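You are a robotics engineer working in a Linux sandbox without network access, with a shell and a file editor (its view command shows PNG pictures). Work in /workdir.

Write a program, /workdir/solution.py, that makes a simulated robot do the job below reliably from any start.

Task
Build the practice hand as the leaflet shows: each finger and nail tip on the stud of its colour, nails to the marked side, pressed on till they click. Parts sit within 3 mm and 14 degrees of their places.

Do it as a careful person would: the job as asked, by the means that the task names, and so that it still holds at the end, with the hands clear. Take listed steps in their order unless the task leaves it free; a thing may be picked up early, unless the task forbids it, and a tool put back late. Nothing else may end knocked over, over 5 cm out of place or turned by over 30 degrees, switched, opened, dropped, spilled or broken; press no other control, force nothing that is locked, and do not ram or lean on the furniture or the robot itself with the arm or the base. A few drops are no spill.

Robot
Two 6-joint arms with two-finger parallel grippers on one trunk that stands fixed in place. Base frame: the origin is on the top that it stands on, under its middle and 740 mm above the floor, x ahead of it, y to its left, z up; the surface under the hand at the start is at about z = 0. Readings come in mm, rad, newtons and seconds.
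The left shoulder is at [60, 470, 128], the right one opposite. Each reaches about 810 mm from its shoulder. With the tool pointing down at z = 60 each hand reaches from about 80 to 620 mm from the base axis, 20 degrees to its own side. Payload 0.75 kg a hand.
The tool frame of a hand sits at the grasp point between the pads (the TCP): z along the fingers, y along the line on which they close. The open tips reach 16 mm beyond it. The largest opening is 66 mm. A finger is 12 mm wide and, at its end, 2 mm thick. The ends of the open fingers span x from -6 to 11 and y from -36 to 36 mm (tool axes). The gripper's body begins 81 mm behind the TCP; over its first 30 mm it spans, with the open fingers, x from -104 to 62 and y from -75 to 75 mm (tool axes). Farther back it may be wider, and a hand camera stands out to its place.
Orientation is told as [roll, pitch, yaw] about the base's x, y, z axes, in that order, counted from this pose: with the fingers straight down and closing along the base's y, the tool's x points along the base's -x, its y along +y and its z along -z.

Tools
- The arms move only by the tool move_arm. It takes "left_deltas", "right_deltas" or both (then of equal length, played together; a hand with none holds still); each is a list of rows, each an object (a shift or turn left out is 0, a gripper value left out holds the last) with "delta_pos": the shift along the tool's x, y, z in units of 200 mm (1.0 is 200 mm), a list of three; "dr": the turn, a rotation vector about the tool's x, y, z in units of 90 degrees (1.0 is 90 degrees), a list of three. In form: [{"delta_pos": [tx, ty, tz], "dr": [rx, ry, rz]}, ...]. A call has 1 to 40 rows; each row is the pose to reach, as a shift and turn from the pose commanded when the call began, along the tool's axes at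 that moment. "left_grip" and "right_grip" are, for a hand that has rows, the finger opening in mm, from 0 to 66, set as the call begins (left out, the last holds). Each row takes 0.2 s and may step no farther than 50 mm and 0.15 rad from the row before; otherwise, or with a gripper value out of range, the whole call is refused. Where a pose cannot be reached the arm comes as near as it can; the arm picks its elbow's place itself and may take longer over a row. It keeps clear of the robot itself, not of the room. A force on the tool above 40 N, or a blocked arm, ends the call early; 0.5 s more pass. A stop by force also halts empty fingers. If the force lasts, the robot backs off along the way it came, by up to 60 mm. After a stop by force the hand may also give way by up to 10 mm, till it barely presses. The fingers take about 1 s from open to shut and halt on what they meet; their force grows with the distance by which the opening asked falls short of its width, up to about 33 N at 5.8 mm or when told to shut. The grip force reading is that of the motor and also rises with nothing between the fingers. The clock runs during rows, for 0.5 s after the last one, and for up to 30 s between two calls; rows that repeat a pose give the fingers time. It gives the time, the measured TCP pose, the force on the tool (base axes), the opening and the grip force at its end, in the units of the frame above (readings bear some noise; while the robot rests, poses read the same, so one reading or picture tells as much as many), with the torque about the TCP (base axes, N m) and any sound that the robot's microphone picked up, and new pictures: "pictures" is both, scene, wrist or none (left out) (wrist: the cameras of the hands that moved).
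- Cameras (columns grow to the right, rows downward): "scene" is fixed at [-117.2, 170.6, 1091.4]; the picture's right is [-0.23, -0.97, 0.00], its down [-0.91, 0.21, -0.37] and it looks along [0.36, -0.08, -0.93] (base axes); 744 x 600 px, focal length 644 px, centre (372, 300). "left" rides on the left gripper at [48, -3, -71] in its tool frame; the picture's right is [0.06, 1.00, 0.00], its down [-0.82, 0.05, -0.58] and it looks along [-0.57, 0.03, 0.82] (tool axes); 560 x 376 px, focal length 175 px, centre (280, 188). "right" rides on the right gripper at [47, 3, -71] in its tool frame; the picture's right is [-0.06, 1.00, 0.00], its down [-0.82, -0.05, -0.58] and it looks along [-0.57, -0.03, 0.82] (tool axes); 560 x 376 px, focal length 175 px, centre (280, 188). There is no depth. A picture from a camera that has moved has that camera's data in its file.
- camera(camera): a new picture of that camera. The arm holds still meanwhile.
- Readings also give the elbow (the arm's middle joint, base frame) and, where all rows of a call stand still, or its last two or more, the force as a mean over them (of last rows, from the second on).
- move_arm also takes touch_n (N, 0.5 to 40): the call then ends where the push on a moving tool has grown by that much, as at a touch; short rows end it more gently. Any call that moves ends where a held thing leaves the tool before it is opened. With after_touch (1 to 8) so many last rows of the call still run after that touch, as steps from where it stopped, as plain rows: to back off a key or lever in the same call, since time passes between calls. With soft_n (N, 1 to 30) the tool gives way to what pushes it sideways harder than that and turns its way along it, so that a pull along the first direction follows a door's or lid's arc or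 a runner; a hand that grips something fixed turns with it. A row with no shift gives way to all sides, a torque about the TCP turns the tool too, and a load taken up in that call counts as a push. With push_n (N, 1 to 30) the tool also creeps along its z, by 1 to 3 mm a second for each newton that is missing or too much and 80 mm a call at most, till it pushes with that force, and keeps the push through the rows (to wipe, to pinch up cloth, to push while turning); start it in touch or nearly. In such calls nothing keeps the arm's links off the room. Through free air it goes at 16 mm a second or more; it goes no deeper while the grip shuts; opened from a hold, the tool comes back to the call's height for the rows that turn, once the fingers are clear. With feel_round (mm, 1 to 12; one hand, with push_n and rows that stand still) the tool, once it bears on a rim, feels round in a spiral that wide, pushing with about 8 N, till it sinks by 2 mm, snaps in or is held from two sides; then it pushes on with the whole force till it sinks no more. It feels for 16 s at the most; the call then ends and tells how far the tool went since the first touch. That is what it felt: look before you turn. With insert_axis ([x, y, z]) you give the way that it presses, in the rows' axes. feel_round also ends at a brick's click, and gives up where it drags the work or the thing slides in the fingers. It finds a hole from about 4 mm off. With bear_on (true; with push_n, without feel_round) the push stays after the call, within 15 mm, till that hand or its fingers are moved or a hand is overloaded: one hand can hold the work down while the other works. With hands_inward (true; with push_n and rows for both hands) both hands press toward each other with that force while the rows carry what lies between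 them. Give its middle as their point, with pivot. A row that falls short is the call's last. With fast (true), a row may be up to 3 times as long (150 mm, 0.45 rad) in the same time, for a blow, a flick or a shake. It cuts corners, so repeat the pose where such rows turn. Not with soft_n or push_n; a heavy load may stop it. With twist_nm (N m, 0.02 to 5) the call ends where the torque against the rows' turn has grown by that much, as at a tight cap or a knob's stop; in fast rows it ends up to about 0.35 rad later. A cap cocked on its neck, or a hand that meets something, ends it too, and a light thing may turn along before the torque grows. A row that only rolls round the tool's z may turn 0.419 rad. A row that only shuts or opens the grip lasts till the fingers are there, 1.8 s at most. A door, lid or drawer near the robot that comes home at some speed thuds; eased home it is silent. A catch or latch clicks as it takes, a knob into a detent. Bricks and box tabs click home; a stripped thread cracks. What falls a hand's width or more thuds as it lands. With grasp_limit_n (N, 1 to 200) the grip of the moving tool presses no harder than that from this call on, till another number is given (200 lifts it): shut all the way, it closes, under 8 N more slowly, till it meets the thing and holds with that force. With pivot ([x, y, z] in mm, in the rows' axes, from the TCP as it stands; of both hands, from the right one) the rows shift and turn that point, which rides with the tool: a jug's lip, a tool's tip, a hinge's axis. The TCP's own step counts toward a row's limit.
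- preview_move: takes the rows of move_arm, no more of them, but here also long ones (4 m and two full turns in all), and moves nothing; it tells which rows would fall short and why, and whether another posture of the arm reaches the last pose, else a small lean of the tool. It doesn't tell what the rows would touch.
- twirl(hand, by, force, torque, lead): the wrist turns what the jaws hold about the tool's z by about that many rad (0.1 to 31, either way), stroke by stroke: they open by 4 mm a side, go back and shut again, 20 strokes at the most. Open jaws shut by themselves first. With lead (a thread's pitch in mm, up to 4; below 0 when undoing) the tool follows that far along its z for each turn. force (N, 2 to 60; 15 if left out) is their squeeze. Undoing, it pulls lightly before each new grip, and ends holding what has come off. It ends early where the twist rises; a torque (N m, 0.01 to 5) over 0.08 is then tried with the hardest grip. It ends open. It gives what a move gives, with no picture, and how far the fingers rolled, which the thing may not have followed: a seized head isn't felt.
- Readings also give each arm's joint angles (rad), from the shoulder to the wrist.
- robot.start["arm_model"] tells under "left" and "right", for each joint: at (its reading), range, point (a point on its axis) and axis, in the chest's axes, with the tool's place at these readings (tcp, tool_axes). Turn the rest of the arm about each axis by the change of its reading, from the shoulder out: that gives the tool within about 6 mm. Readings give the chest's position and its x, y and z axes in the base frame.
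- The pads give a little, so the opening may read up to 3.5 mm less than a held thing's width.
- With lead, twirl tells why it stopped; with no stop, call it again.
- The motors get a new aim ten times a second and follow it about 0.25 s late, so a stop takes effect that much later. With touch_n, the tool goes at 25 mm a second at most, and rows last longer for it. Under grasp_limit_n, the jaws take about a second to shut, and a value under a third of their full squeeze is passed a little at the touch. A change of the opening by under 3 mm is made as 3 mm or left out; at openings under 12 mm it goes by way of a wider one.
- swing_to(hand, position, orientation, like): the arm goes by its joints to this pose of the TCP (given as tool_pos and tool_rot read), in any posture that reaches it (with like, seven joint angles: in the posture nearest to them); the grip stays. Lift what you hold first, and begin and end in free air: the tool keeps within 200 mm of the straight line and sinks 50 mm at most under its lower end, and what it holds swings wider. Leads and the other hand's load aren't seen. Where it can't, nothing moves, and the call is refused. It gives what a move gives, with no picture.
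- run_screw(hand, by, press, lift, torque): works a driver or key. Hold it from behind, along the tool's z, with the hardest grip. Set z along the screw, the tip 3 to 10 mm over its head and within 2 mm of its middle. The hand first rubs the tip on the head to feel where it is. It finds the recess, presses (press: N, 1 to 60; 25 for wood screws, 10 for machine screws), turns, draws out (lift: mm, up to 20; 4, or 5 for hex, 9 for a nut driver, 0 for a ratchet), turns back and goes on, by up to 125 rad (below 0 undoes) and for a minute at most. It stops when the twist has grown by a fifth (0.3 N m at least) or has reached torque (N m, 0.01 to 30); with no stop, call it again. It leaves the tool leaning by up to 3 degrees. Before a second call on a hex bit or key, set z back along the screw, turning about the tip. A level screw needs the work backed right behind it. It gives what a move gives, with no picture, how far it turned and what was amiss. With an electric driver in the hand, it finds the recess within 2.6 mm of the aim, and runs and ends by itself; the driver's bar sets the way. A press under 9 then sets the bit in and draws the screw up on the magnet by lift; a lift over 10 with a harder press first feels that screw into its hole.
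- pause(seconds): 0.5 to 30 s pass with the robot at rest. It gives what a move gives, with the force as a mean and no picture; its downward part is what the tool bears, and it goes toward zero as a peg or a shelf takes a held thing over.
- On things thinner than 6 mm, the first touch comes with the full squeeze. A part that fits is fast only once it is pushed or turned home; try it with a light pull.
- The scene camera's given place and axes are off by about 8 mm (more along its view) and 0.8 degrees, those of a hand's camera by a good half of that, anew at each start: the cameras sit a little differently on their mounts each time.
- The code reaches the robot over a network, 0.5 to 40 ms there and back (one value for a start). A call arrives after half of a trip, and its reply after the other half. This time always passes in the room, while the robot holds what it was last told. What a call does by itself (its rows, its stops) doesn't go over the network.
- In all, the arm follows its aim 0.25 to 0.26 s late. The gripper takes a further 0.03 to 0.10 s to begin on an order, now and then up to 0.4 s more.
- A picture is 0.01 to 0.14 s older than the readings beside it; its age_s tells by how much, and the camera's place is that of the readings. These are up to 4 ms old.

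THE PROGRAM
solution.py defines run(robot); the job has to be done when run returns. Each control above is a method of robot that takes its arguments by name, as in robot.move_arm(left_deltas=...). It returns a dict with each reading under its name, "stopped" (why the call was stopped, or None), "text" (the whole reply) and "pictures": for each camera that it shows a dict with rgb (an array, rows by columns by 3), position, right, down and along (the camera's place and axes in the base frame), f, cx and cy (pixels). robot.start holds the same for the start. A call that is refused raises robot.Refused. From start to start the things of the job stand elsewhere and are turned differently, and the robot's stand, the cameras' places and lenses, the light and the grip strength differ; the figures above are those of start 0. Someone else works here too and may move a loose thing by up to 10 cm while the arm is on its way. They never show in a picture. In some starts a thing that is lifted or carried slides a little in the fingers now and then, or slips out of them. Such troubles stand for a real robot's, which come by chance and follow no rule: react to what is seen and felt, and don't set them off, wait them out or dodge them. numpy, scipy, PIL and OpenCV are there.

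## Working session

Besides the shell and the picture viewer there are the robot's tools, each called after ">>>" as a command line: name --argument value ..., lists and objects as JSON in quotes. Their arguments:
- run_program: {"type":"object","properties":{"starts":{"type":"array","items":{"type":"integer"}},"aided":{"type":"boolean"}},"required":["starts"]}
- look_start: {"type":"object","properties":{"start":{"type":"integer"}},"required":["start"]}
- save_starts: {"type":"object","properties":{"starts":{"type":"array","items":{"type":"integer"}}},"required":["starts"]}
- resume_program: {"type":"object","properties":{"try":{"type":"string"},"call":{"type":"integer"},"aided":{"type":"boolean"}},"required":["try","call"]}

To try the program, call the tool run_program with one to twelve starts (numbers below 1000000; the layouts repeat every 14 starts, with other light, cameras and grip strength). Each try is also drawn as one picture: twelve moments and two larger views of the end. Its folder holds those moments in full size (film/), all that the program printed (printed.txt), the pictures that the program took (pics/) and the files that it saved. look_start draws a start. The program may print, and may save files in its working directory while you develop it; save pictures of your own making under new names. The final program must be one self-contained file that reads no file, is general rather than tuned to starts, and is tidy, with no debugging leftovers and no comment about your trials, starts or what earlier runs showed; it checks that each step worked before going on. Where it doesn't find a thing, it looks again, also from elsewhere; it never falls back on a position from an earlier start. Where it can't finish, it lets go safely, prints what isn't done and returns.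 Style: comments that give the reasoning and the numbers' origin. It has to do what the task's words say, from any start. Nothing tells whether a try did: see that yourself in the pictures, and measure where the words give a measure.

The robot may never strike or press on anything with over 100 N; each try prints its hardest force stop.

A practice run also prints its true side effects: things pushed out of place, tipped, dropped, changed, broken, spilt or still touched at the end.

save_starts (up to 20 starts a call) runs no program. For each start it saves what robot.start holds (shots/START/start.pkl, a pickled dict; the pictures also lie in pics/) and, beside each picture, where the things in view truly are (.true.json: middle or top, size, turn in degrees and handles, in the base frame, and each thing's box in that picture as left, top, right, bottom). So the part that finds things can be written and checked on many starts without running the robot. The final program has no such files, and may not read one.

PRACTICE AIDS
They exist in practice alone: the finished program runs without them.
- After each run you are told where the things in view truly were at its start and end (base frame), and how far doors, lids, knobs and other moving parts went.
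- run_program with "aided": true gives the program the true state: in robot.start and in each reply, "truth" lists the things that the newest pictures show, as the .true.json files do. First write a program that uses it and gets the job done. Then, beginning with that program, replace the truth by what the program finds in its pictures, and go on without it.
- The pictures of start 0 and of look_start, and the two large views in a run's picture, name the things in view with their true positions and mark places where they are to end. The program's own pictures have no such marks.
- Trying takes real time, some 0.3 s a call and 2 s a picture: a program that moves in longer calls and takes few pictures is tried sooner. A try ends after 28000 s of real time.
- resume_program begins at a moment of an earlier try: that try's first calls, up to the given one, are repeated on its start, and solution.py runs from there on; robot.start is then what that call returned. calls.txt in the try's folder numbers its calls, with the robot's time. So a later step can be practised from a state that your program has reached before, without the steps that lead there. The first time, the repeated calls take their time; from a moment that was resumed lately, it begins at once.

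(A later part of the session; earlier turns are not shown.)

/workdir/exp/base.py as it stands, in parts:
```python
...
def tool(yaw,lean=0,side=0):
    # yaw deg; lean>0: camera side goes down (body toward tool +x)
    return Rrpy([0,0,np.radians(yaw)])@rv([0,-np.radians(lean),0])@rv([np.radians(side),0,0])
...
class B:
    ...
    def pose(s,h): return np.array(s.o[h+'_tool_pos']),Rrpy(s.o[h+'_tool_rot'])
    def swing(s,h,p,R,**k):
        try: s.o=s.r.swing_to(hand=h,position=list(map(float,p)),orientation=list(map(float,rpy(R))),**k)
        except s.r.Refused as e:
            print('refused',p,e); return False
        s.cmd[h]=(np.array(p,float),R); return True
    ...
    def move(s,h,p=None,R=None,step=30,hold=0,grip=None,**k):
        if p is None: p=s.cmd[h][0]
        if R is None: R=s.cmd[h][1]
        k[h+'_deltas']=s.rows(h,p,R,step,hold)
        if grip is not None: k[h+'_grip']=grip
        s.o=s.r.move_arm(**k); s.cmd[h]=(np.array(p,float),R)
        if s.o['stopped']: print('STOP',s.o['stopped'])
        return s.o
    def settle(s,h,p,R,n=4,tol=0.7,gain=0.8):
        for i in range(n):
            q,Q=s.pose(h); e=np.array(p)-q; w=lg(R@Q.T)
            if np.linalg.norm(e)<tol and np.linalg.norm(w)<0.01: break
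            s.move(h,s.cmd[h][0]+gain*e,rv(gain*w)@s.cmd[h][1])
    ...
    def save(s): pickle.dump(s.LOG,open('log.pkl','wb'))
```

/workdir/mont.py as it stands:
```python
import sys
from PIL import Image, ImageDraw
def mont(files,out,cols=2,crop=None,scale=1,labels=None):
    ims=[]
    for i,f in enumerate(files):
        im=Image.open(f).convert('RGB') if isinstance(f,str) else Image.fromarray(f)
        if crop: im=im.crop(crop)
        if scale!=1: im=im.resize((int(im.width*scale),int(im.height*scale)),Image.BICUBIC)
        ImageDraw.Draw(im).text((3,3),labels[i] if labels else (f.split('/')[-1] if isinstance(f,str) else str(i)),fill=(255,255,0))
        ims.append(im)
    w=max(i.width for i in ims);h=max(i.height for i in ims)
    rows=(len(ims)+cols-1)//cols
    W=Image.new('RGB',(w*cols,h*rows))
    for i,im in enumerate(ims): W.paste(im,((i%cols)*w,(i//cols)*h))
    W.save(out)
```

```bash
cd /workdir; cat > cal0.py <<'E'
import pickle,numpy as np,cv2
from scipy.spatial.transform import Rotation as Rot
from mont import mont
np.set_printoptions(precision=2,suppress=True,linewidth=200)
def rv(v): return Rot.from_rotvec(v).as_matrix()
def lg(R): return Rot.from_matrix(R).as_rotvec()
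def camof(p):
    R=np.c_[p['right'],p['down'],p['along']]; u,s,vt=np.linalg.svd(R); return np.array(p['position'],float),u@vt
def proj(P,c,R,p):
    q=(P-c)@R; return np.c_[p['cx']+p['f']*q[:,0]/q[:,2],p['cy']+p['f']*q[:,1]/q[:,2]],q[:,2]
def board(cx,cy,yaw):
    a=np.radians(yaw+90);M=np.array([[np.cos(a),-np.sin(a),0],[np.sin(a),np.cos(a),0],[0,0,1]])
    t=np.linspace(-1,1,20)
    E=np.vstack([np.c_[110*t,0*t+s*85,0*t+20] for s in(1,-1)]+[np.c_[0*t+s*120,75*t,0*t+20] for s in(1,-1)])
    th=np.linspace(0,2*np.pi,12,endpoint=False)
    H=np.vstack([np.c_[x+10*np.cos(th),y+10*np.sin(th),0*th+20] for x,y in[(-45,-40),(40,-40),(0,40),(80,40),(-80,40)]])
    return np.vstack([E,H])@M.T+[cx,cy,0]
if __name__=='__main__':
    L=pickle.load(open('runs/003_start0/log.pkl','rb'))
    ims=[]
    for i in [0,3,4,9,12,36,40,44,50]:
        o=L[i];h=list(o['pictures'])[0];p=o['pictures'][h];c,R=camof(p)
        im=p['rgb'].copy()
        uv,z=proj(board(165,253,-90) if h=='left' else board(168,-213,-92),c,R,p)
        for u in uv: cv2.circle(im,(int(u[0]),int(u[1])),1,(255,0,255),-1)
        ims.append(im)
    mont(ims,'v/a.png',3)
E
python3 cal0.py
```

```text
(no output)
```

View /workdir/v/a.png

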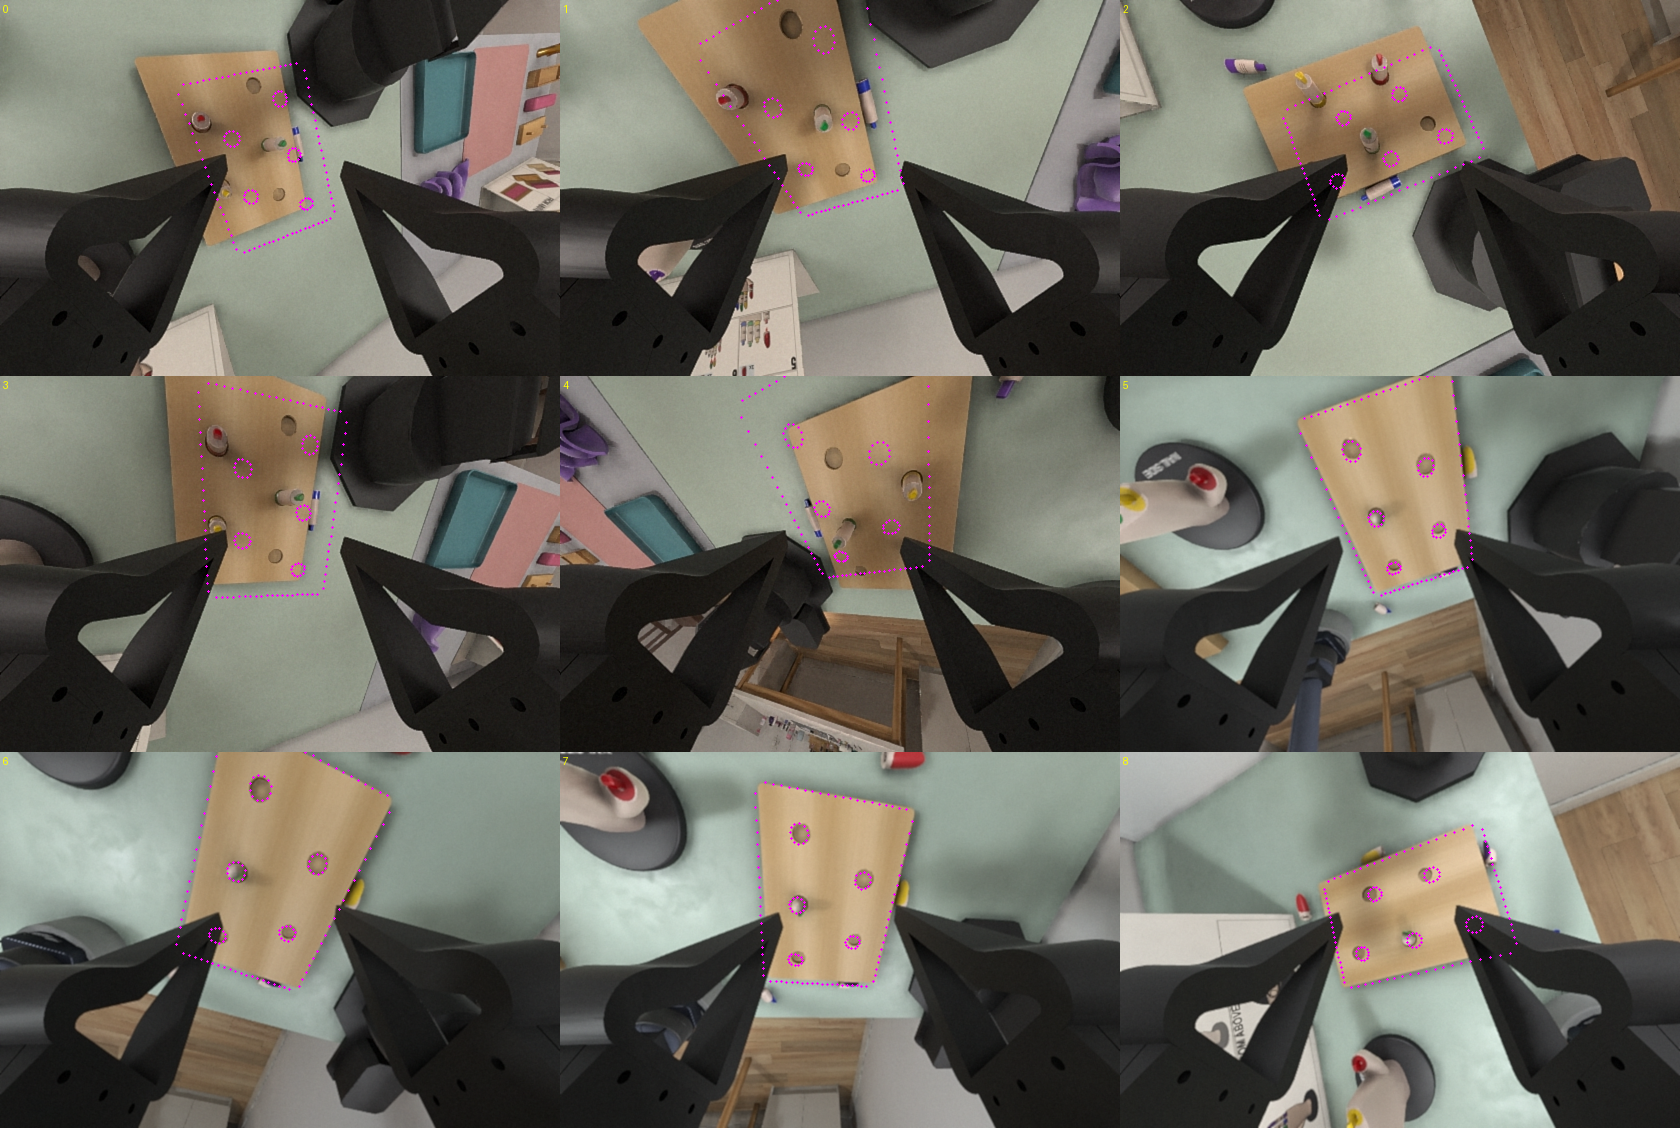

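```bash
cd /workdir; cat > cal1.py <<'E'
from cal0 import *
from scipy.optimize import least_squares
from scipy.ndimage import map_coordinates
import sys
R0=np.diag([-1.,1,-1])
def Rrpy(r): return Rot.from_euler('xyz',r).as_matrix()@R0
def sil(B,c):
    cx,cy,yaw=B
    a=np.radians(yaw+90);M=np.array([[np.cos(a),-np.sin(a),0],[np.sin(a),np.cos(a),0],[0,0,1]])
    cl=(c-[cx,cy,0])@M; P=[];T=[];N=[]
    for ax,hw,hl in((0,120,77),(1,85,112)):
        for s in(1,-1):
            z=0 if s*cl[ax]>hw else 20
            for t in np.linspace(-hl,hl,50):
                p=np.zeros(3);p[ax]=s*hw;p[1-ax]=t;p[2]=z;P.append(p)
                n=np.zeros(3);n[ax]=s;N.append(n);T.append(np.cross([0,0,1],n))
    return np.array(P)@M.T+[cx,cy,0],np.array(T)@M.T
def fitboard(p,B,c,R,ranges=(50,30,15,6,4,4)):
    im=p['rgb'].astype(np.float32)+4
    f=(im[...,0]-im[...,1])/(im[...,0]+im[...,1]); f=cv2.GaussianBlur(f,(0,0),0.7)
    g=cv2.GaussianBlur(im.mean(2),(0,0),0.7)
    for rg in ranges:
        P,T=sil(B,c); uv,z=proj(P,c,R,p); uv2,_=proj(P+T*.1,c,R,p); t=uv2-uv;t/=np.linalg.norm(t,axis=1)[:,None]
        n=np.c_[-t[:,1],t[:,0]]; cen,_=proj(np.array([[B[0],B[1],10.]]),c,R,p); n*=np.sign(((uv-cen)*n).sum(1))[:,None]
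        s=np.arange(-rg-4,rg+4.1,.5); Q=uv[:,None]+s[None,:,None]*n[:,None]
        F=map_coordinates(f,[Q[...,1]-.5,Q[...,0]-.5],order=1,cval=np.nan); G=map_coordinates(g,[Q[...,1]-.5,Q[...,0]-.5],order=1,cval=np.nan)
        M=[];I=[]
        for i in range(len(P)):
            if z[i]<20: continue
            k=np.where((F[i,:-1]>.035)&(F[i,1:]<=.035))[0]; k=k[(k>=7)&(k<len(s)-8)]
            k=[j for j in k if .07<F[i,j-6]<.2 and -.09<F[i,j+7]<-.01 and G[i,j+7]>55]
            if not k: continue
            j=min(k,key=lambda j:abs(s[j])); mid=(F[i,j-6]+F[i,j+7])/2
            seg=F[i,j-6:j+8]; d=s[j-6]+.5*(np.clip((seg-seg[-1])/(seg[0]-seg[-1]),0,1).sum()-.5)
            M.append(uv[i]+d*n[i]);I.append(i)
        if len(I)<30: return None
        M=np.array(M);I=np.array(I)
        def res(x): return ((proj(P[I],c+x[:3],rv(x[3:]/200)@R,p)[0]-M)*n[I]).sum(1)
        r=least_squares(lambda x:np.r_[res(x),x*(.3 if rg>20 else .01)],np.zeros(6),loss='soft_l1' if rg>10 else 'cauchy',f_scale=max(.4,rg/10))
        c=c+r.x[:3];R=rv(r.x[3:]/200)@R
    e=res(r.x)
    return c,R,np.median(abs(e)),np.bincount(I[abs(e)<1]//50,minlength=4),P[I],M,n[I]
if __name__=='__main__':
    L=pickle.load(open('runs/003_start0/log.pkl','rb'));out=[]
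    for i,o in enumerate(L):
        h=list(o['pictures'])[0];p=o['pictures'][h];c,R=camof(p)
        r=fitboard(p,(165,253,-90) if h=='left' else (168,-213,-92),c,R)
        if r is None or r[3].min()<6: print(i,'none');continue
        Rt=Rrpy(o[h+'_tool_rot']);pt=np.array(o[h+'_tool_pos'])
        D=r[1]@R.T; tcp=r[0]+D@(pt-c)
        print(i,h[0],np.array(o[h+'_joint angles'])[[0,1,3,4,5,6]],'dtcp',(tcp-pt).round(1),'rotW',np.degrees(lg(D)).round(1),'rotT',np.degrees(Rt.T@lg(D)).round(1),'%.2f'%r[2])
        out.append((i,h,o,r))
    pickle.dump(out,open('cal1.pkl','wb'))
E
python3 cal1.py
```

```text
Traceback (most recent call last):
  File "/workdir/cal1.py", line 49, in <module>
    Rt=Rrpy(o[h+'_tool_rot']);pt=np.array(o[h+'_tool_pos'])
            ~^^^^^^^^^^^^^^^
KeyError: 'left_tool_rot'
```

```bash
cd /workdir; python3 -c "
import pickle
L=pickle.load(open('runs/003_start0/log.pkl','rb'));o=L[0]
print({k:v for k,v in o.items() if k not in('pictures','truth')}); print({k:v for k,v in o['pictures']['left'].items() if k!='rgb'})
"; cat runs/003_start0/pics/0*_left.json | head -c 600
```

```text
{'stopped': None, 'text': 'taken', 'taken': '', 'tag': None}
{'position': array([145.5, 206.3, 273.9]), 'right': array([0.2642, 0.9305, 0.2537]), 'down': array([ 0.9371, -0.3098,  0.1603]), 'along': array([ 0.2278,  0.1953, -0.9539]), 'f': 175.4, 'cx': 280.0, 'cy': 188.0, 'age_s': 0.027}
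{"position": [254.0, 466.6, 395.8], "right": [-0.0592, 0.9982, 0.0021], "down": [0.8272, 0.0479, 0.5599], "along": [0.5589, 0.0349, -0.8286], "f": 175.4, "cx": 280.0, "cy": 188.0, "age_s": 0.031}{"position": [145.5, 206.3, 273.9], "right": [0.2642, 0.9305, 0.2537], "down": [0.9371, -0.3098, 0.1603], "along": [0.2278, 0.1953, -0.9539], "f": 175.4, "cx": 280.0, "cy": 188.0, "age_s": 0.027}{"position": [145.8, 205.2, 277.3], "right": [0.2765, 0.9304, 0.2407], "down": [0.9343, -0.3189, 0.1595], "along": [0.2252, 0.1807, -0.9574], "f": 175.4, "cx": 280.0, "cy": 188.0, "age_s": 0.049}{"position": [1
```

```bash
cd /workdir; cat > kin.py <<'E'
import numpy as np
from scipy.spatial.transform import Rotation as Rot
def rx(a): c,s=np.cos(a),np.sin(a); return np.array([[1,0,0],[0,c,-s],[0,s,c]])
def ry(a): c,s=np.cos(a),np.sin(a); return np.array([[c,0,s],[0,1,0],[-s,0,c]])
def rz(a): c,s=np.cos(a),np.sin(a); return np.array([[c,-s,0],[s,c,0],[0,0,1]])
TOOL0=np.array([[0,0,1],[0,1,0],[-1,0,0.]])
SIDE={'left':1,'right':-1}
def canon(h,j):
    j=np.array(j)[[0,1,3,4,5,6]]; s=-SIDE[h]; return j*[s,1,1,s,1,s]-[0,0,np.pi/2,0,0,0]
def fk(h,q):
    R=rz(q[0])@ry(q[1]); e=np.array([60,470*SIDE[h],128.])+R@[60,0,300]
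    R=R@ry(q[2]); w=e+R@[300,0,0]; R=R@rx(q[3])@ry(q[4])@rx(q[5])
    return w+R@[200,0,0],R@TOOL0
def ik(h,p,R):
    w=p-200*R[:,2]-[60,470*SIDE[h],128]; q1=np.arctan2(w[1],w[0]); r=np.hypot(w[0],w[1]); d=np.hypot(r,w[2]); a=np.hypot(60,300)
    A=np.arccos((a*a+d*d-9e4)/(2*a*d)); el=np.arctan2(w[2],r)+A; q2=np.arctan2(300,60)-el
    f=np.array([r-a*np.cos(el),w[2]-a*np.sin(el)]); pit=-np.arctan2(f[1],f[0])
    M=(rz(q1)@ry(pit)).T@R@TOOL0.T
    q5=np.arccos(M[0,0]); return np.array([q1,q2,pit-q2,np.arctan2(M[1,0],-M[2,0]),q5,np.arctan2(M[0,1],M[0,2])])
E
cat > cal2.py <<'E'
from cal1 import *
from kin import *
S=pickle.load(open('shots/0/start.pkl','rb'))
MT={}
for h in SIDE:
    p,R=np.array(S[h+'_tool_pos']),Rrpy(S[h+'_tool_rot']); c,Rc=camof(S['pictures'][h]); MT[h]=(R.T@(c-p),R.T@Rc)
    if __name__=='__main__': print(MT[h][0],fk(h,canon(h,S[h+'_joint angles']))[0]-p,ik(h,p,R)-canon(h,S[h+'_joint angles']))
if __name__=='__main__':
    L=pickle.load(open('runs/003_start0/log.pkl','rb'));out=[]
    for i,o in enumerate(L):
        h=list(o['pictures'])[0];p=o['pictures'][h];c,R=camof(p)
        r=fitboard(p,(165,253,-90) if h=='left' else (168,-213,-92),c,R)
        if r is None or r[3].min()<6: continue
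        Rt=R@MT[h][1].T;pt=c-Rt@MT[h][0];q=ik(h,pt,Rt)
        D=r[1]@R.T; tcp=r[0]+D@(pt-c)
        print(i,h[0],q,'dtcp',(tcp-pt).round(1),'rotW',np.degrees(lg(D)).round(1),'rotT',np.degrees(Rt.T@lg(D)).round(1),'dq',np.degrees(ik(h,tcp,D@Rt)-q).round(1),'%.2f'%r[2])
        out.append((i,h,q,p,r))
    pickle.dump(out,open('cal1.pkl','wb'))
E
python3 cal2.py
```

```text
[ 47.28  -2.16 -70.76] [0.72 0.27 0.13] [-0. -0.  0. -0.  0. -0.]
[ 48.24   2.8  -71.16] [ 0.19  0.15 -0.3 ] [-0. -0.  0.  0. -0. -0.]
0 l [-1.07  0.02  0.18 -0.15  1.86 -0.8 ] dtcp [11.8  9.6  4.3] rotW [ 7.7 -4.6  1.7] rotT [-6.9 -1.4 -5.8] dq [-0.8  2.  -2.2  5.5  4.4 -4.7] 0.10
1 l [-1.07  0.02  0.17 -0.16  1.86 -0.78] dtcp [12.1  9.8  4.1] rotW [ 7.8 -4.2  1.7] rotT [-7.  -1.  -5.7] dq [-0.7  2.1 -2.3  5.4  4.6 -4.5] 0.11
2 l [-1.08  0.04  0.17 -0.15  1.86 -0.8 ] dtcp [11.8  9.6  3.9] rotW [ 7.7 -4.7  1.7] rotT [-6.9 -1.4 -5.8] dq [-0.8  1.9 -2.1  5.5  4.3 -4.8] 0.10
3 l [-1.07 -0.48  0.66 -0.02  1.4  -0.65] dtcp [10.9 10.6  0.5] rotW [ 6.6 -3.   2.8] rotT [-7.2 -0.1 -3. ] dq [-1.3  2.4 -1.6  5.6  3.8 -5.1] 0.09
4 l [-0.06 -0.7   0.93 -0.64  1.55 -1.09] dtcp [-2.3  6.9 -7.2] rotW [ 5.8  5.4 -0.7] rotT [-6.4 -2.9 -3.8] dq [-3.2  3.6 -1.8  4.6  1.2 -5.4] 0.08
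5 l [-1.68 -0.51  0.68  0.35  1.54  0.55] dtcp [22.3  6.6  8.6] rotW [ 2.3 -7.1  3.8] rotT [-2.9  7.1 -3.4] dq [ 0.6  1.3 -0.4  6.1  3.7 -3.2] 0.08
6 l [-0.56 -0.25  0.48 -0.31  1.64 -0.21] dtcp [ 3.7 10.   0.8] rotW [8.9 1.1 1. ] rotT [-7.1  3.3 -4.6] dq [-2.1  2.9 -2.9  5.4  4.5 -5.9] 0.09
7 l [-0.55 -0.25  0.47 -0.32  1.64 -0.21] dtcp [ 3.2 10.1  0.6] rotW [8.9 1.2 0.9] rotT [-7.1  3.3 -4.5] dq [-2.1  2.8 -2.9  5.4  4.5 -5.9] 0.10
8 l [-0.56 -0.25  0.48 -0.31  1.63 -0.22] dtcp [ 3.4 10.2  0.7] rotW [9. 1. 1.] rotT [-7.3  3.1 -4.6] dq [-2.2  2.8 -2.8  5.5  4.4 -6.1] 0.09
9 l [-0.95 -0.04  0.28 -0.17  1.68 -0.98] dtcp [9.5 9.9 2.8] rotW [ 7.6 -3.   1.6] rotT [-6.4 -2.7 -4.5] dq [-1.1  2.  -2.4  5.3  4.3 -4.8] 0.13
10 l [-0.64 -0.64  0.79 -0.27  1.42  0.55] dtcp [ 4.2 17.8 -3.9] rotW [7.6 0.9 1.7] rotT [-2.7  6.8 -3. ] dq [-0.6  2.1 -1.2  5.6  3.6 -4.1] 0.10
11 l [-0.97  0.    0.19 -0.13  1.76 -0.47] dtcp [11.1 10.8  3.2] rotW [ 7.9 -3.   2. ] rotT [-7.   1.4 -5. ] dq [-0.6  2.3 -2.5  5.3  4.7 -4.4] 0.11
12 l [-1.1  -0.14  0.38  0.04  1.53  2.41] dtcp [20.  13.   4.4] rotW [ 6.1 -4.8  2.3] rotT [ 7.   1.9 -3.5] dq [ 0.3  1.7 -1.8  6.4  3.5 -3.3] 0.11
13 l [-1.1  -0.16  0.39  0.05  1.52  2.42] dtcp [20.6 13.3  4.6] rotW [ 6.  -4.8  2.4] rotT [ 7.   1.8 -3.5] dq [ 0.4  1.6 -1.7  6.4  3.5 -3.2] 0.11
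14 l [-1.1  -0.15  0.4   0.04  1.52  2.42] dtcp [20.2 13.4  4.6] rotW [ 5.8 -4.9  2.3] rotT [ 6.8  1.9 -3.6] dq [ 0.4  1.4 -1.6  6.4  3.3 -3.3] 0.16
15 l [-1.44  0.07  0.24  0.31  1.74  0.57] dtcp [18.   7.2 12.4] rotW [ 3.9 -7.7  2.4] rotT [-3.1  6.9 -4.8] dq [-0.1  1.2 -1.2  6.3  4.3 -3.6] 0.14
16 l [-1.5   0.06  0.21  0.28  1.81  0.17] dtcp [16.7  7.3 11.7] rotW [ 3.5 -8.   2.6] rotT [-5.4  5.1 -5.3] dq [-0.2  1.  -0.8  6.1  4.2 -3.8] 0.12
17 l [-0.65 -0.36  0.54 -0.21  1.48  2.2 ] dtcp [ 9.  16.6 -2.4] rotW [ 7.9 -0.7  2.1] rotT [ 6.7  3.3 -3.4] dq [-0.8  2.1 -1.7  6.4  3.2 -4.6] 0.09
18 l [-0.81 -0.84  0.81 -0.12  1.43  0.6 ] dtcp [12.4 19.5 -3.5] rotW [6.8 0.3 3. ] rotT [-1.5  6.8 -2.8] dq [ 2.5  2.6 -1.1  4.7  3.5 -0.7] 0.08
19 l [-0.81 -0.84  0.81 -0.12  1.43  0.6 ] dtcp [11.8 19.5 -3.1] rotW [6.8 0.3 2.9] rotT [-1.5  6.8 -2.7] dq [ 2.3  2.5 -1.1  4.7  3.6 -0.8] 0.10
20 l [-0.81 -0.85  0.83 -0.12  1.42  0.6 ] dtcp [11.2 19.3 -3.2] rotW [6.7 0.1 3. ] rotT [-1.6  6.6 -2.8] dq [ 2.   2.3 -1.   4.8  3.4 -1.2] 0.09
21 l [-1.25 -0.62  0.7   0.06  1.24 -2.9 ] dtcp [22.4 10.1 -0.9] rotW [ 3.9 -2.7  3.2] rotT [ 3.6 -4.  -1.9] dq [ 2.8  1.8 -1.1  4.   2.1 -0.4] 0.11
22 l [-0.86 -0.34  0.5  -0.09  1.5   0.71] dtcp [10.5 14.2  1.3] rotW [ 8.1 -1.6  2.5] rotT [-1.8  7.7 -3.5] dq [-0.9  2.6 -2.2  6.   4.5 -4.6] 0.09
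23 l [-1.    0.12  0.07 -0.07  1.74 -2.52] dtcp [15.9  8.8  2.4] rotW [ 6.6 -4.3  2.3] rotT [ 3.  -5.9 -4.9] dq [-0.3  2.2 -2.7  5.8  3.7 -4.1] 0.11
24 l [-0.88  0.09  0.15 -0.05  1.67  2.27] dtcp [15.1 14.1  3.7] rotW [ 7.6 -3.8  2. ] rotT [ 6.8  3.  -4.6] dq [-0.3  1.9 -2.3  6.5  4.  -4. ] 0.13
25 l [-0.88  0.08  0.14 -0.05  1.67  2.28] dtcp [14.8 14.2  4.4] rotW [ 7.6 -3.8  2.2] rotT [ 6.8  2.9 -4.7] dq [-0.4  1.8 -2.3  6.5  4.  -4.1] 0.10
26 l [-0.88  0.08  0.16 -0.06  1.66  2.27] dtcp [14.4 14.1  4.1] rotW [ 7.6 -3.8  2. ] rotT [ 6.7  3.1 -4.6] dq [-0.4  1.7 -2.2  6.5  3.9 -4.3] 0.12
27 l [-1.4  -0.04  0.23  0.08  1.61 -2.16] dtcp [18.6  5.1  3.6] rotW [ 3.9 -6.   2.9] rotT [ 0.6 -6.6 -4.1] dq [-0.   1.7 -1.6  5.7  3.3 -3.7] 0.10
28 l [-1.19 -0.29  0.51  0.05  1.4   2.57] dtcp [22.4 12.2  2.9] rotW [ 5.3 -4.6  2.6] rotT [ 6.9  0.4 -2.8] dq [ 1.   1.8 -1.6  6.1  3.3 -2.7] 0.09
29 l [-0.96 -0.74  0.84 -0.23  1.29 -1.42] dtcp [13.1 10.2 -4.5] rotW [ 6.6 -0.3  2. ] rotT [-5.3 -3.9 -2.4] dq [ 0.7  3.6 -2.   4.5  3.2 -2.5] 0.11
30 l [-1.09  0.02  0.22  0.05  1.71  0.83] dtcp [14.3 11.1  7.2] rotW [ 7.7 -5.3  2.2] rotT [-1.2  8.1 -4.9] dq [-0.8  2.2 -2.3  6.4  5.1 -4.5] 0.10
31 l [-1.09  0.04  0.21  0.05  1.72  0.84] dtcp [14.3  9.7  7.3] rotW [ 8.2 -5.4  2.1] rotT [-1.   8.7 -5. ] dq [-1.   2.7 -2.8  6.6  5.5 -4.6] 0.12
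32 l [-1.11  0.02  0.22  0.05  1.71  0.82] dtcp [14.5  9.7  6.9] rotW [ 7.9 -5.4  2.2] rotT [-1.2  8.4 -4.9] dq [-0.9  2.5 -2.6  6.5  5.2 -4.5] 0.10
33 l [-0.5  -0.38  0.63 -0.5   1.47 -1.61] dtcp [ 4.9 10.1 -5.9] rotW [7.4 2.3 0.4] rotT [-3.9 -5.6 -3.6] dq [-1.2  3.2 -2.5  5.   3.2 -4.7] 0.09
34 r [ 1.27 -0.08  0.23 -0.16  1.53 -1.58] dtcp [ 1.4 -0.6  3.3] rotW [ 0.7  1.4 -0.7] rotT [ 0.2 -1.6  0.5] dq [-1.2 -0.2 -0.5  1.5  0.4 -0.8] 0.07
35 r [ 1.28 -0.08  0.24 -0.16  1.53 -1.57] dtcp [ 1.1 -0.3  3.6] rotW [ 0.8  1.2 -0.7] rotT [ 0.3 -1.5  0.6] dq [-1.1 -0.3 -0.5  1.4  0.4 -0.7] 0.07
36 r [ 1.28 -0.08  0.25 -0.15  1.53 -1.59] dtcp [ 0.7 -0.5  3.5] rotW [ 0.7  1.3 -0.6] rotT [ 0.3 -1.5  0.5] dq [-1.1 -0.3 -0.5  1.4  0.4 -0.7] 0.08
37 r [ 1.34 -0.38  0.62 -0.22  1.13 -2.29] dtcp [1.3 1.7 4.3] rotW [ 0.4  1.1 -0.7] rotT [ 0.7 -0.7  0.9] dq [-1.   0.2 -1.1  1.3  0.7 -0.7] 0.10
39 r [ 1.35 -0.38  0.64 -0.21  1.15 -2.16] dtcp [1.1 2.2 4.5] rotW [ 0.2  1.1 -0.7] rotT [ 0.4 -0.9  0.8] dq [-0.9  0.3 -1.3  1.3  0.9 -0.8] 0.10
40 r [ 1.36 -0.38  0.69 -0.24  1.14 -2.11] dtcp [1.3 1.2 3.9] rotW [ 0.1  0.9 -1.1] rotT [ 0.2 -0.8  1.2] dq [-0.9  0.2 -1.1  1.   0.9 -0.3] 0.10
41 r [ 1.35 -0.38  0.68 -0.24  1.14 -2.1 ] dtcp [1.2 2.5 4.5] rotW [ 0.2  1.  -0.8] rotT [ 0.4 -0.9  0.9] dq [-0.9  0.3 -1.3  1.2  0.9 -0.7] 0.12
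42 r [ 1.37 -0.38  0.68 -0.24  1.15 -2.1 ] dtcp [0.3 2.7 4.3] rotW [-0.1  1.  -0.7] rotT [ 0.1 -1.   0.7] dq [-0.7  0.6 -1.5  1.2  1.2 -0.6] 0.09
44 r [ 1.26 -0.23  0.46 -0.23  1.34 -1.99] dtcp [1.5 0.9 3.5] rotW [ 0.7  1.2 -0.7] rotT [ 0.7 -1.1  0.7] dq [-1.2 -0.  -0.8  1.4  0.4 -0.9] 0.07
45 r [ 0.9  -0.08  0.26  0.12  1.42 -2.42] dtcp [3.4 1.4 2.4] rotW [ 0.3  0.7 -0.6] rotT [ 0.5 -0.6  0.6] dq [-0.8  0.6 -1.1  0.8  0.7 -0.2] 0.07
46 r [ 1.6  -0.06  0.36 -0.45  1.49 -1.47] dtcp [-0.3 -0.2  4. ] rotW [ 0.4  1.5 -0.7] rotT [ 0.1 -1.6  0.5] dq [-0.8 -0.4 -0.8  1.5  0.5 -0.8] 0.09
47 r [ 1.6  -0.06  0.36 -0.46  1.49 -1.45] dtcp [-0.1 -0.1  4.2] rotW [ 0.4  1.4 -0.8] rotT [ 0.1 -1.5  0.7] dq [-0.8 -0.4 -0.8  1.4  0.5 -0.7] 0.08
48 r [ 1.6  -0.06  0.37 -0.45  1.49 -1.47] dtcp [-0.2 -0.2  4.1] rotW [ 0.2  1.5 -0.8] rotT [-0.  -1.6  0.5] dq [-0.9 -0.3 -0.9  1.5  0.7 -0.9] 0.10
49 r [ 1.53 -0.39  0.61 -0.22  1.37  0.74] dtcp [-8.   1.   2.2] rotW [ 1.   0.6 -0.4] rotT [-1.1 -0.2  0.6] dq [ 1.4 -0.6 -0.1  0.7  0.   1.7] 0.13
50 r [ 1.37  0.29 -0.08 -0.16  2.01  0.08] dtcp [-4.2  0.5  3.4] rotW [ 1.3  1.  -0.8] rotT [-1.6 -0.8  0.1] dq [-0.1 -0.8 -0.   1.5 -0.1  0.5] 0.09
51 r [ 1.36 -0.19  0.42 -0.16  1.32 -2.48] dtcp [1.2 2.5 4.3] rotW [ 0.5  0.8 -0.7] rotT [ 0.9 -0.3  0.8] dq [-0.7  0.2 -1.1  1.   0.5 -0.3] 0.11
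52 r [ 1.58 -0.29  0.46 -0.23  1.55  0.07] dtcp [-5.4  0.7  3.2] rotW [ 0.6  1.2 -0.5] rotT [-1.3 -0.4  0.4] dq [ 0.2 -0.3 -0.6  1.3  0.4  0.4] 0.10
53 r [ 1.58 -0.29  0.46 -0.23  1.55  0.09] dtcp [-5.4  1.   3.6] rotW [ 0.5  1.2 -0.6] rotT [-1.3 -0.3  0.5] dq [ 0.2 -0.2 -0.7  1.3  0.6  0.5] 0.10
54 r [ 1.58 -0.3   0.49 -0.23  1.54  0.08] dtcp [-6.1  0.3  3. ] rotW [ 0.6  1.2 -0.5] rotT [-1.3 -0.4  0.4] dq [ 0.4 -0.4 -0.5  1.3  0.4  0.6] 0.12
55 r [ 1.38 -0.38  0.57 -0.08  1.44  0.57] dtcp [-6.7  3.5  4.3] rotW [ 0.6  0.8 -0.6] rotT [-1.   0.1  0.5] dq [ 1.  -0.  -0.9  1.   0.5  1.3] 0.11
56 r [ 1.34 -0.38  0.61 -0.1   1.25 -0.74] dtcp [-1.6  0.4  4.6] rotW [0.7 0.9 2.9] rotT [-0.4 -1.5 -2.7] dq [-0.7 -0.7 -0.4  1.5  0.3 -4. ] 0.11
57 r [ 0.42 -0.41  0.75  0.67  1.3   1.62] dtcp [3.9 4.3 6. ] rotW [ 0.5 -0.1 -1. ] rotT [-0.7  0.6  0.6] dq [ 0.3  0.1 -1.1  0.5 -0.2  1.3] 0.12
58 r [ 1.51 -0.09  0.28 -0.3   1.66 -0.57] dtcp [-3.5 -0.9  3.3] rotW [ 0.8  1.3 -0.6] rotT [-1.  -1.3  0.4] dq [-0.3 -0.7 -0.3  1.4  0.3  0. ] 0.11
59 r [ 1.52 -0.08  0.27 -0.3   1.67 -0.57] dtcp [-3.1 -0.3  3.4] rotW [ 0.7  1.1 -0.7] rotT [-0.9 -1.1  0.5] dq [-0.2 -0.5 -0.4  1.3  0.4  0.2] 0.10
60 r [ 1.51 -0.09  0.29 -0.29  1.67 -0.58] dtcp [-3.6 -0.3  3.4] rotW [ 0.7  1.3 -0.6] rotT [-1.  -1.2  0.4] dq [-0.2 -0.5 -0.5  1.4  0.4  0. ] 0.10
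61 r [ 1.3  -0.36  0.47 -0.08  1.28  2.68] dtcp [-2.8  3.7  4.6] rotW [ 0.9  0.1 -0.6] rotT [-0.2  0.8  0.7] dq [ 0.6 -0.1 -0.7  0.1  0.   1.2] 0.09
62 r [ 1.4   0.18  0.01 -0.08  1.67  2.26] dtcp [-3.8  7.9  1.7] rotW [ 0.3  0.2 -0.6] rotT [0.1 0.5 0.5] dq [ 0.5  1.1 -1.9  0.6  0.6  1. ] 0.15
63 r [ 0.68 -0.14  0.4   0.23  1.51 -1.34] dtcp [-2.4 -1.7  4.9] rotW [ 1.3  0.  -0.8] rotT [ 0.6 -1.3  0.4] dq [-0.7 -1.4  0.6  1.   0.1 -0.1] 0.14
64 r [ 1.16 -0.03  0.25  0.01  1.43 -2.81] dtcp [1.6 2.9 3.7] rotW [ 0.6  0.5 -0.7] rotT [0.8 0.  0.7] dq [-0.5  0.2 -1.   0.7  0.5  0.1] 0.10
65 r [ 1.16 -0.03  0.24  0.01  1.42 -2.81] dtcp [1.8 4.  4. ] rotW [ 0.5  0.5 -0.7] rotT [ 0.8 -0.   0.7] dq [-0.4  0.5 -1.4  0.7  0.6  0.2] 0.09
66 r [ 1.17 -0.02  0.25  0.01  1.42 -2.83] dtcp [1.5 2.7 3.7] rotW [ 0.5  0.5 -0.6] rotT [0.8 0.1 0.6] dq [-0.5  0.2 -1.   0.7  0.5  0. ] 0.10
67 r [ 1.13 -0.38  0.6  -0.    1.25 -1.38] dtcp [ 0.6 -0.4  3.9] rotW [ 0.8  1.2 -0.6] rotT [-0.  -1.4  0.7] dq [-1.4 -0.3 -0.5  1.6  0.6 -1.1] 0.11
```

```bash
cd /workdir; cat > cal3.py <<'E'
from cal2 import *
D=pickle.load(open('cal1.pkl','rb'))
def torques(h,q):
    # rough gravity lever arms (m) for shoulder, elbow, roll, wrist
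    def U(q):
        R=rz(q[0])@ry(q[1]); e=R@[60,0,300]; R=R@ry(q[2]); w=e+R@[300,0,0]; R=R@rx(q[3])@ry(q[4])@rx(q[5]); t=w+R@[100,0,15]
        return (0.8*e[2]*.7+0.6*(e[2]+w[2])/2+0.7*t[2])/1000*9.81
    return np.array([-(U(q+np.eye(6)[i]*1e-4)-U(q))/1e-4 for i in range(6)])
for h in SIDE:
    dd=[d for d in D if d[1]==h and d[0] not in(56,)]
    T=[torques(h,d[2]) for d in dd]
    for mode in (0,1,2,3):
        def model(x,d,t):
            q=d[2]+x[:6]/100+(x[12:18]*t/100 if mode&1 else 0)
            p,R=fk(h,q); c=p+R@(MT[h][0]+x[6:9]); Rc=R@rv(x[9:12]/100)@MT[h][1]
            if mode&2: c=c+x[18:21]; c=np.array([60,470*SIDE[h],0])+rv([x[21]/100,x[22]/100,0])@(c-[60,470*SIDE[h],0]); Rc=rv([x[21]/100,x[22]/100,0])@Rc
            return c,Rc
        def res(x):
            o=[]
            for d,t in zip(dd,T):
                c,Rc=model(x,d,t); P,M,n=d[4][4:]; o.append(((proj(P,c,Rc,d[3])[0]-M)*n).sum(1)[::3])
            return np.r_[np.concatenate(o),x[:6]*.1,x[6:9]*.3,x[9:12]*3,x[12:]*.3]
        r=least_squares(res,np.zeros(23),loss='soft_l1',f_scale=.5)
        x=r.x;E=[]
        for d,t in zip(dd,T):
            c,Rc=model(x,d,t); Dm=d[4][1]@Rc.T; tc=Rc@MT[h][1].T@(-MT[h][0]); E.append(np.r_[d[4][0]+Dm@tc-c-tc,np.degrees(lg(Dm))])
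        print(h,mode,'dq',np.degrees(x[:6]/100),'cam',x[6:9],np.degrees(x[9:12]/100),'flex',np.degrees(x[12:18]/100),'base',x[18:],'\n     med px',np.median(abs(r.fun)).round(2),'rms',np.std(E,0))
E
python3 cal3.py
```

```text
left 0 dq [ 0.25  1.67 -2.26  5.63  4.31 -3.66] cam [ 0.53 -3.6   2.77] [-0.28  0.85  0.  ] flex [0. 0. 0. 0. 0. 0.] base [0. 0. 0. 0. 0.] 
     med px 0.84 rms [1.87 2.75 2.39 0.44 0.57 0.21]
left 1 dq [ 0.61  2.29  0.43  5.44  3.69 -3.33] cam [ 1.73 -4.52  2.84] [-0.55  0.63  0.  ] flex [-0.   -0.5  -0.7  -1.5   0.46 -9.55] base [0. 0. 0. 0. 0.] 
     med px 0.54 rms [1.91 3.24 1.01 0.9  0.42 0.26]
left 2 dq [-2.15 -0.49  0.39  4.94  3.72 -5.74] cam [ 2.58 -2.89 -3.3 ] [0.09 0.55 0.  ] flex [ 0.  0.  0.  0. -0.  0.] base [16.09 -1.77 -2.16  1.11 -0.6 ] 
     med px 0.27 rms [0.94 1.36 0.78 0.37 0.25 0.15]
left 3 dq [-2.09 -0.75  1.88  4.92  3.9  -5.68] cam [ 2.31 -3.08 -0.79] [0.03 0.56 0.  ] flex [ 0.   -0.07 -0.6  -0.16  1.25 -0.4 ] base [15.26 -0.4   0.25  1.88 -0.02] 
     med px 0.27 rms [1.11 1.52 0.64 0.44 0.27 0.15]
right 0 dq [ 0.02 -0.08 -0.17  0.87 -0.31  0.47] cam [ 3.1   2.04 -2.47] [-0.25 -0.23 -0.  ] flex [0. 0. 0. 0. 0. 0.] base [0. 0. 0. 0. 0.] 
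     med px 0.27 rms [0.98 0.92 0.47 0.23 0.23 0.09]
right 1 dq [-0.    0.05  0.47  0.87 -0.18  0.46] cam [ 3.13  2.03 -2.45] [-0.23 -0.23 -0.  ] flex [ 0.    0.01 -0.28  0.22  0.07  0.03] base [0. 0. 0. 0. 0.] 
     med px 0.25 rms [0.99 0.87 0.49 0.23 0.23 0.1 ]
right 2 dq [-0.65  0.17 -0.37  0.82 -0.31 -0.15] cam [ 3.23  2.05 -1.49] [-0.13 -0.27 -0.  ] flex [-0.  0.  0.  0.  0. -0.] base [-3.62  0.37  1.14  0.02  0.05] 
     med px 0.24 rms [0.89 0.75 0.44 0.21 0.21 0.09]
right 3 dq [-0.59  0.65 -0.16  0.83 -0.3  -0.11] cam [2.99 1.92 0.76] [-0.17 -0.3  -0.  ] flex [-0.   -0.03 -0.1   0.69  0.49 -0.07] base [-3.13  0.64  3.38  0.51 -0.21] 
     med px 0.24 rms [0.85 0.75 0.45 0.2  0.19 0.09]
```

```bash
cd /workdir; cat >> cal3.py <<'E'
        if mode==2: print(repr(list(map(float,x.round(3)))))
E
python3 cal3.py | grep '^\['> calx.txt; cat calx.txt
cat > exp/cal.py <<'E'
CALX=dict(zip(('left','right'),[np.array(v) for v in (
E
sed 's/$/,/' calx.txt >> exp/cal.py; cat >> exp/cal.py <<'E'
)]))
def camof(p):
    R=np.c_[p['right'],p['down'],p['along']]; u,s,vt=np.linalg.svd(R); return np.array(p['position'],float),u@vt
def true_of(h,p,R):
    x=CALX[h]; p,R=fk(h,ik(h,p,R)+x[:6]/100); T=rv([x[21]/100,x[22]/100,0]); b=np.array([60,470*SIDE[h],0])
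    return b+T@(p+x[18:21]-b),T@R
def read_of(h,p,R):
    x=CALX[h]; T=rv([x[21]/100,x[22]/100,0]); b=np.array([60,470*SIDE[h],0])
    return fk(h,ik(h,T.T@(np.array(p)-b)+b-x[18:21],T.T@R)-x[:6]/100)
class C(B):
    def true(s,h): return true_of(h,*s.pose(h))
    def go(s,h,p,R,sw=False,n=3,**k):
        pr,Rr=read_of(h,p,R)
        if sw:
            if not s.swing(h,pr+[0,0,10],Rr): return False
        else:
            q,Q=s.pose(h); off=s.cmd[h][0]-q
            s.move(h,pr+np.clip(off,-12,12),Rr,**k)
        s.settle(h,pr,Rr,n); return True
    def shot(s,h,tag=None,cam=None):
        o=s.move(h,pictures='wrist') if cam is None else dict(s.o,**{k:v for k,v in s.r.camera(camera=cam).items() if k in('pictures','truth')})
        o=dict(o,tag=tag); s.LOG.append(o); return o
E
cat > exp/e3.py <<'E'
def run(robot):
    b=C(robot)
    def view(h,P,yaw,lean,tf,tag,up=True):
        R=tool(yaw,lean); p=np.array(P)-R@np.array(tf)
        if up:
            t,Rt=b.true(h); b.go(h,[t[0],t[1],max(t[2],200)],Rt,n=0)
            if not b.go(h,[p[0],p[1],max(p[2],200)],R,sw=True,n=1): return
        b.go(h,p,R); b.shot(h,tag,h)
    h='left'
    for yaw in (-84,-174,6,96): view(h,[256,11,110],yaw,0,[15,0,28],'stand')
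    view(h,[256,11,100],6,30,[10,0,50],'stand');view(h,[256,11,90],-60,30,[10,0,70],'stand')
    view(h,[263,-50,80],96,10,[15,0,60],'stand')
    for yaw in (-145,-55,35,125): view(h,[205,213,69],yaw,0,[22,0,-16],'yellow')
    for yaw in (-90,0): view(h,[120,213,55],yaw,0,[22,0,-10],'thumb')
    for yaw in (37,-53,-143): view(h,[165,293,78],yaw,0,[22,0,-26],'green')
    view(h,[165,293,55],37,35,[15,0,-10],'green')
    view(h,[165,293,55],-100,35,[15,0,-10],'green')
    view(h,[273,136,7],-22,-30,[0,0,18],'purple')
    view(h,[273,136,7],-112,-30,[0,0,18],'purple')
    view(h,[177,349,8],0,-20,[0,0,30],'blue')
    t,Rt=b.true(h); b.go(h,[t[0],t[1],250],Rt,n=0)
    b.go(h,[260,200,330],tool(-90),sw=True)
    h='right'
    for yaw in (-122,-32,58,148): view(h,[169,-174,35],yaw,0,[12,0,5],'gn')
    for yaw in (-32,58,148,13): view(h,[169,-174,35],yaw,35,[5,0,0],'gn')
    for yaw in (92,2): view(h,[332,-281,8],yaw,-25,[0,0,18],'rn')
    view(h,[32,-254,6],100,-10,[0,0,25],'pn')
    view(h,[189,-315,7],0,-20,[0,0,30],'yn')
    t,Rt=b.true(h); b.go(h,[t[0],t[1],250],Rt,n=0)
    # show the right gripper to the left camera
    b.go('left',[230,60,330],tool(-90,55),sw=True)
    for yaw in (90,0,-90,180):
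        b.go(h,[230,-120,240],tool(yaw),sw=True); b.shot(h,'grip%d'%yaw,'left')
    for g in (66,40,20,0):
        b.move(h,grip=g,hold=3); b.shot(h,'open%d'%g,h); print(g,b.o['right_grip_width'])
        b.move('left',grip=g,hold=3); b.shot('left','open%d'%g,'left'); print(g,b.o['left_grip_width'])
    b.save()
E
cat kin.py exp/base.py exp/cal.py exp/e3.py > solution.py
```

```text
[-3.746, -0.854, 0.675, 8.619, 6.487, -10.014, 2.58, -2.891, -3.304, 0.161, 0.968, 0.002, 0.0, 0.0, 0.0, 0.0, -0.0, 0.0, 16.091, -1.768, -2.16, 1.107, -0.598]
[-1.129, 0.299, -0.642, 1.436, -0.544, -0.268, 3.23, 2.047, -1.491, -0.234, -0.471, -0.006, -0.0, 0.0, 0.0, 0.0, 0.0, -0.0, -3.615, 0.37, 1.136, 0.016, 0.05]
```

>>> run_program --starts '[0]' --aided true

```text
start 0: the program crashed; ended at 43 s after 49 calls; force stops 0; side effects: none; picture: runs/004_start0/film.png
truly, at the start (base frame, mm): practice hand stand middle [256.0, 11.0, 57.0], turned 96.0 degrees; practice thumb middle [120.0, 213.0, 35.0], turned -90.0 degrees; nail tip middle [332.0, -281.0, 8.0], turned -178.0 degrees; yellow banded finger middle [205.0, 213.0, 42.0], turned -55.0 degrees; nail tip middle [189.0, -315.0, 7.0], turned -89.0 degrees; green banded finger middle [165.0, 293.0, 47.0], turned 127.0 degrees; nail tip middle [169.0, -174.0, 35.0], turned -32.0 degrees; blue banded finger middle [177.0, 349.0, 8.0], turned 95.0 degrees; nail tip middle [0.0, -118.0, 8.0], turned -64.0 degrees; purple banded finger middle [273.0, 136.0, 7.0], turned 68.0 degrees; nail tip middle [32.0, -254.0, 6.0], turned -166.0 degrees; practice hand parts board middle [168.0, -213.0, 10.0], turned -92.0 degrees; practice hand parts board middle [165.0, 253.0, 10.0], turned -90.0 degrees; practice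 hand leaflet middle [471.0, -75.0, 133.0], turned -95.0 degrees; towel middle [420.0, 779.0, 20.0], its own corners [[342.0, 677.0, 22.0], [396.0, 792.0, 2.0], [340.0, 905.0, 8.0], [535.0, 748.0, 3.0]], 36% lying open
truly, at the end (base frame, mm): practice hand stand middle [256.0, 11.0, 57.0], turned 96.0 degrees; practice thumb middle [120.0, 213.0, 35.0], turned -90.0 degrees; nail tip middle [332.0, -281.0, 8.0], turned -178.0 degrees; yellow banded finger middle [205.0, 213.0, 42.0], turned -55.0 degrees; nail tip middle [189.0, -315.0, 7.0], turned -89.0 degrees; green banded finger middle [165.0, 293.0, 47.0], turned 127.0 degrees; nail tip middle [169.0, -174.0, 35.0], turned -32.0 degrees; blue banded finger middle [177.0, 349.0, 8.0], turned 95.0 degrees; nail tip middle [0.0, -118.0, 8.0], turned -64.0 degrees; purple banded finger middle [273.0, 136.0, 7.0], turned 68.0 degrees; nail tip middle [32.0, -254.0, 6.0], turned -166.0 degrees; practice hand leaflet middle [471.0, -75.0, 133.0], turned -95.0 degrees; practice hand parts board middle [165.0, 253.0, 10.0], turned -90.0 degrees; practice hand parts board middle [168.0, -213.0, 10.0], turned -92.0 degrees
solution.py:16: RuntimeWarning: invalid value encountered in arccos
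  A=np.arccos((a*a+d*d-9e4)/(2*a*d)); el=np.arctan2(w[2],r)+A; q2=np.arctan2(300,60)-el
  r = _umath_linalg.det(a, signature=signature)
Traceback (most recent call last):
  File "solution.py", line 100, in run
    view(h,[263,-50,80],96,10,[15,0,60],'stand')
    ~~~~^^^^^^^^^^^^^^^^^^^^^^^^^^^^^^^^^^^^^^^^
  File "solution.py", line 95, in view
    if not b.go(h,[p[0],p[1],max(p[2],200)],R,sw=True,n=1): return
           ~~~~^^^^^^^^^^^^^^^^^^^^^^^^^^^^^^^^^^^^^^^^^^^
  File "solution.py", line 81, in go
    if not s.swing(h,pr+[0,0,10],Rr): return False
           ~~~~~~~^^^^^^^^^^^^^^^^^^
  File "solution.py", line 37, in swing
    try: s.o=s.r.swing_to(hand=h,position=list(map(float,p)),orientation=list(map(float,rpy(R))),**k)
                                                                                        ~~~^^^
  File "solution.py", line 24, in rpy
    def rpy(R): return Rot.from_matrix(R@R0).as_euler('xyz')
                       ~~~~~~~~~~~~~~~^^^^^^
  File "scipy/spatial/transform/_rotation.pyx", line 1159, in scipy.spatial.transform._rotation.Rotation.from_matrix
numpy.linalg.LinAlgError: SVD did not converge
```

```bash
cd /workdir; sed -i '/263,-50,80/d' exp/e3.py; python3 - <<'E'
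s=open('exp/cal.py').read()
s=s.replace("        if sw:\n","        if not np.isfinite(pr).all(): print('out of reach',p); return False\n        if sw:\n")
open('exp/cal.py','w').write(s)
E
cat kin.py exp/base.py exp/cal.py exp/e3.py > solution.py
```

```text
(no output)
```

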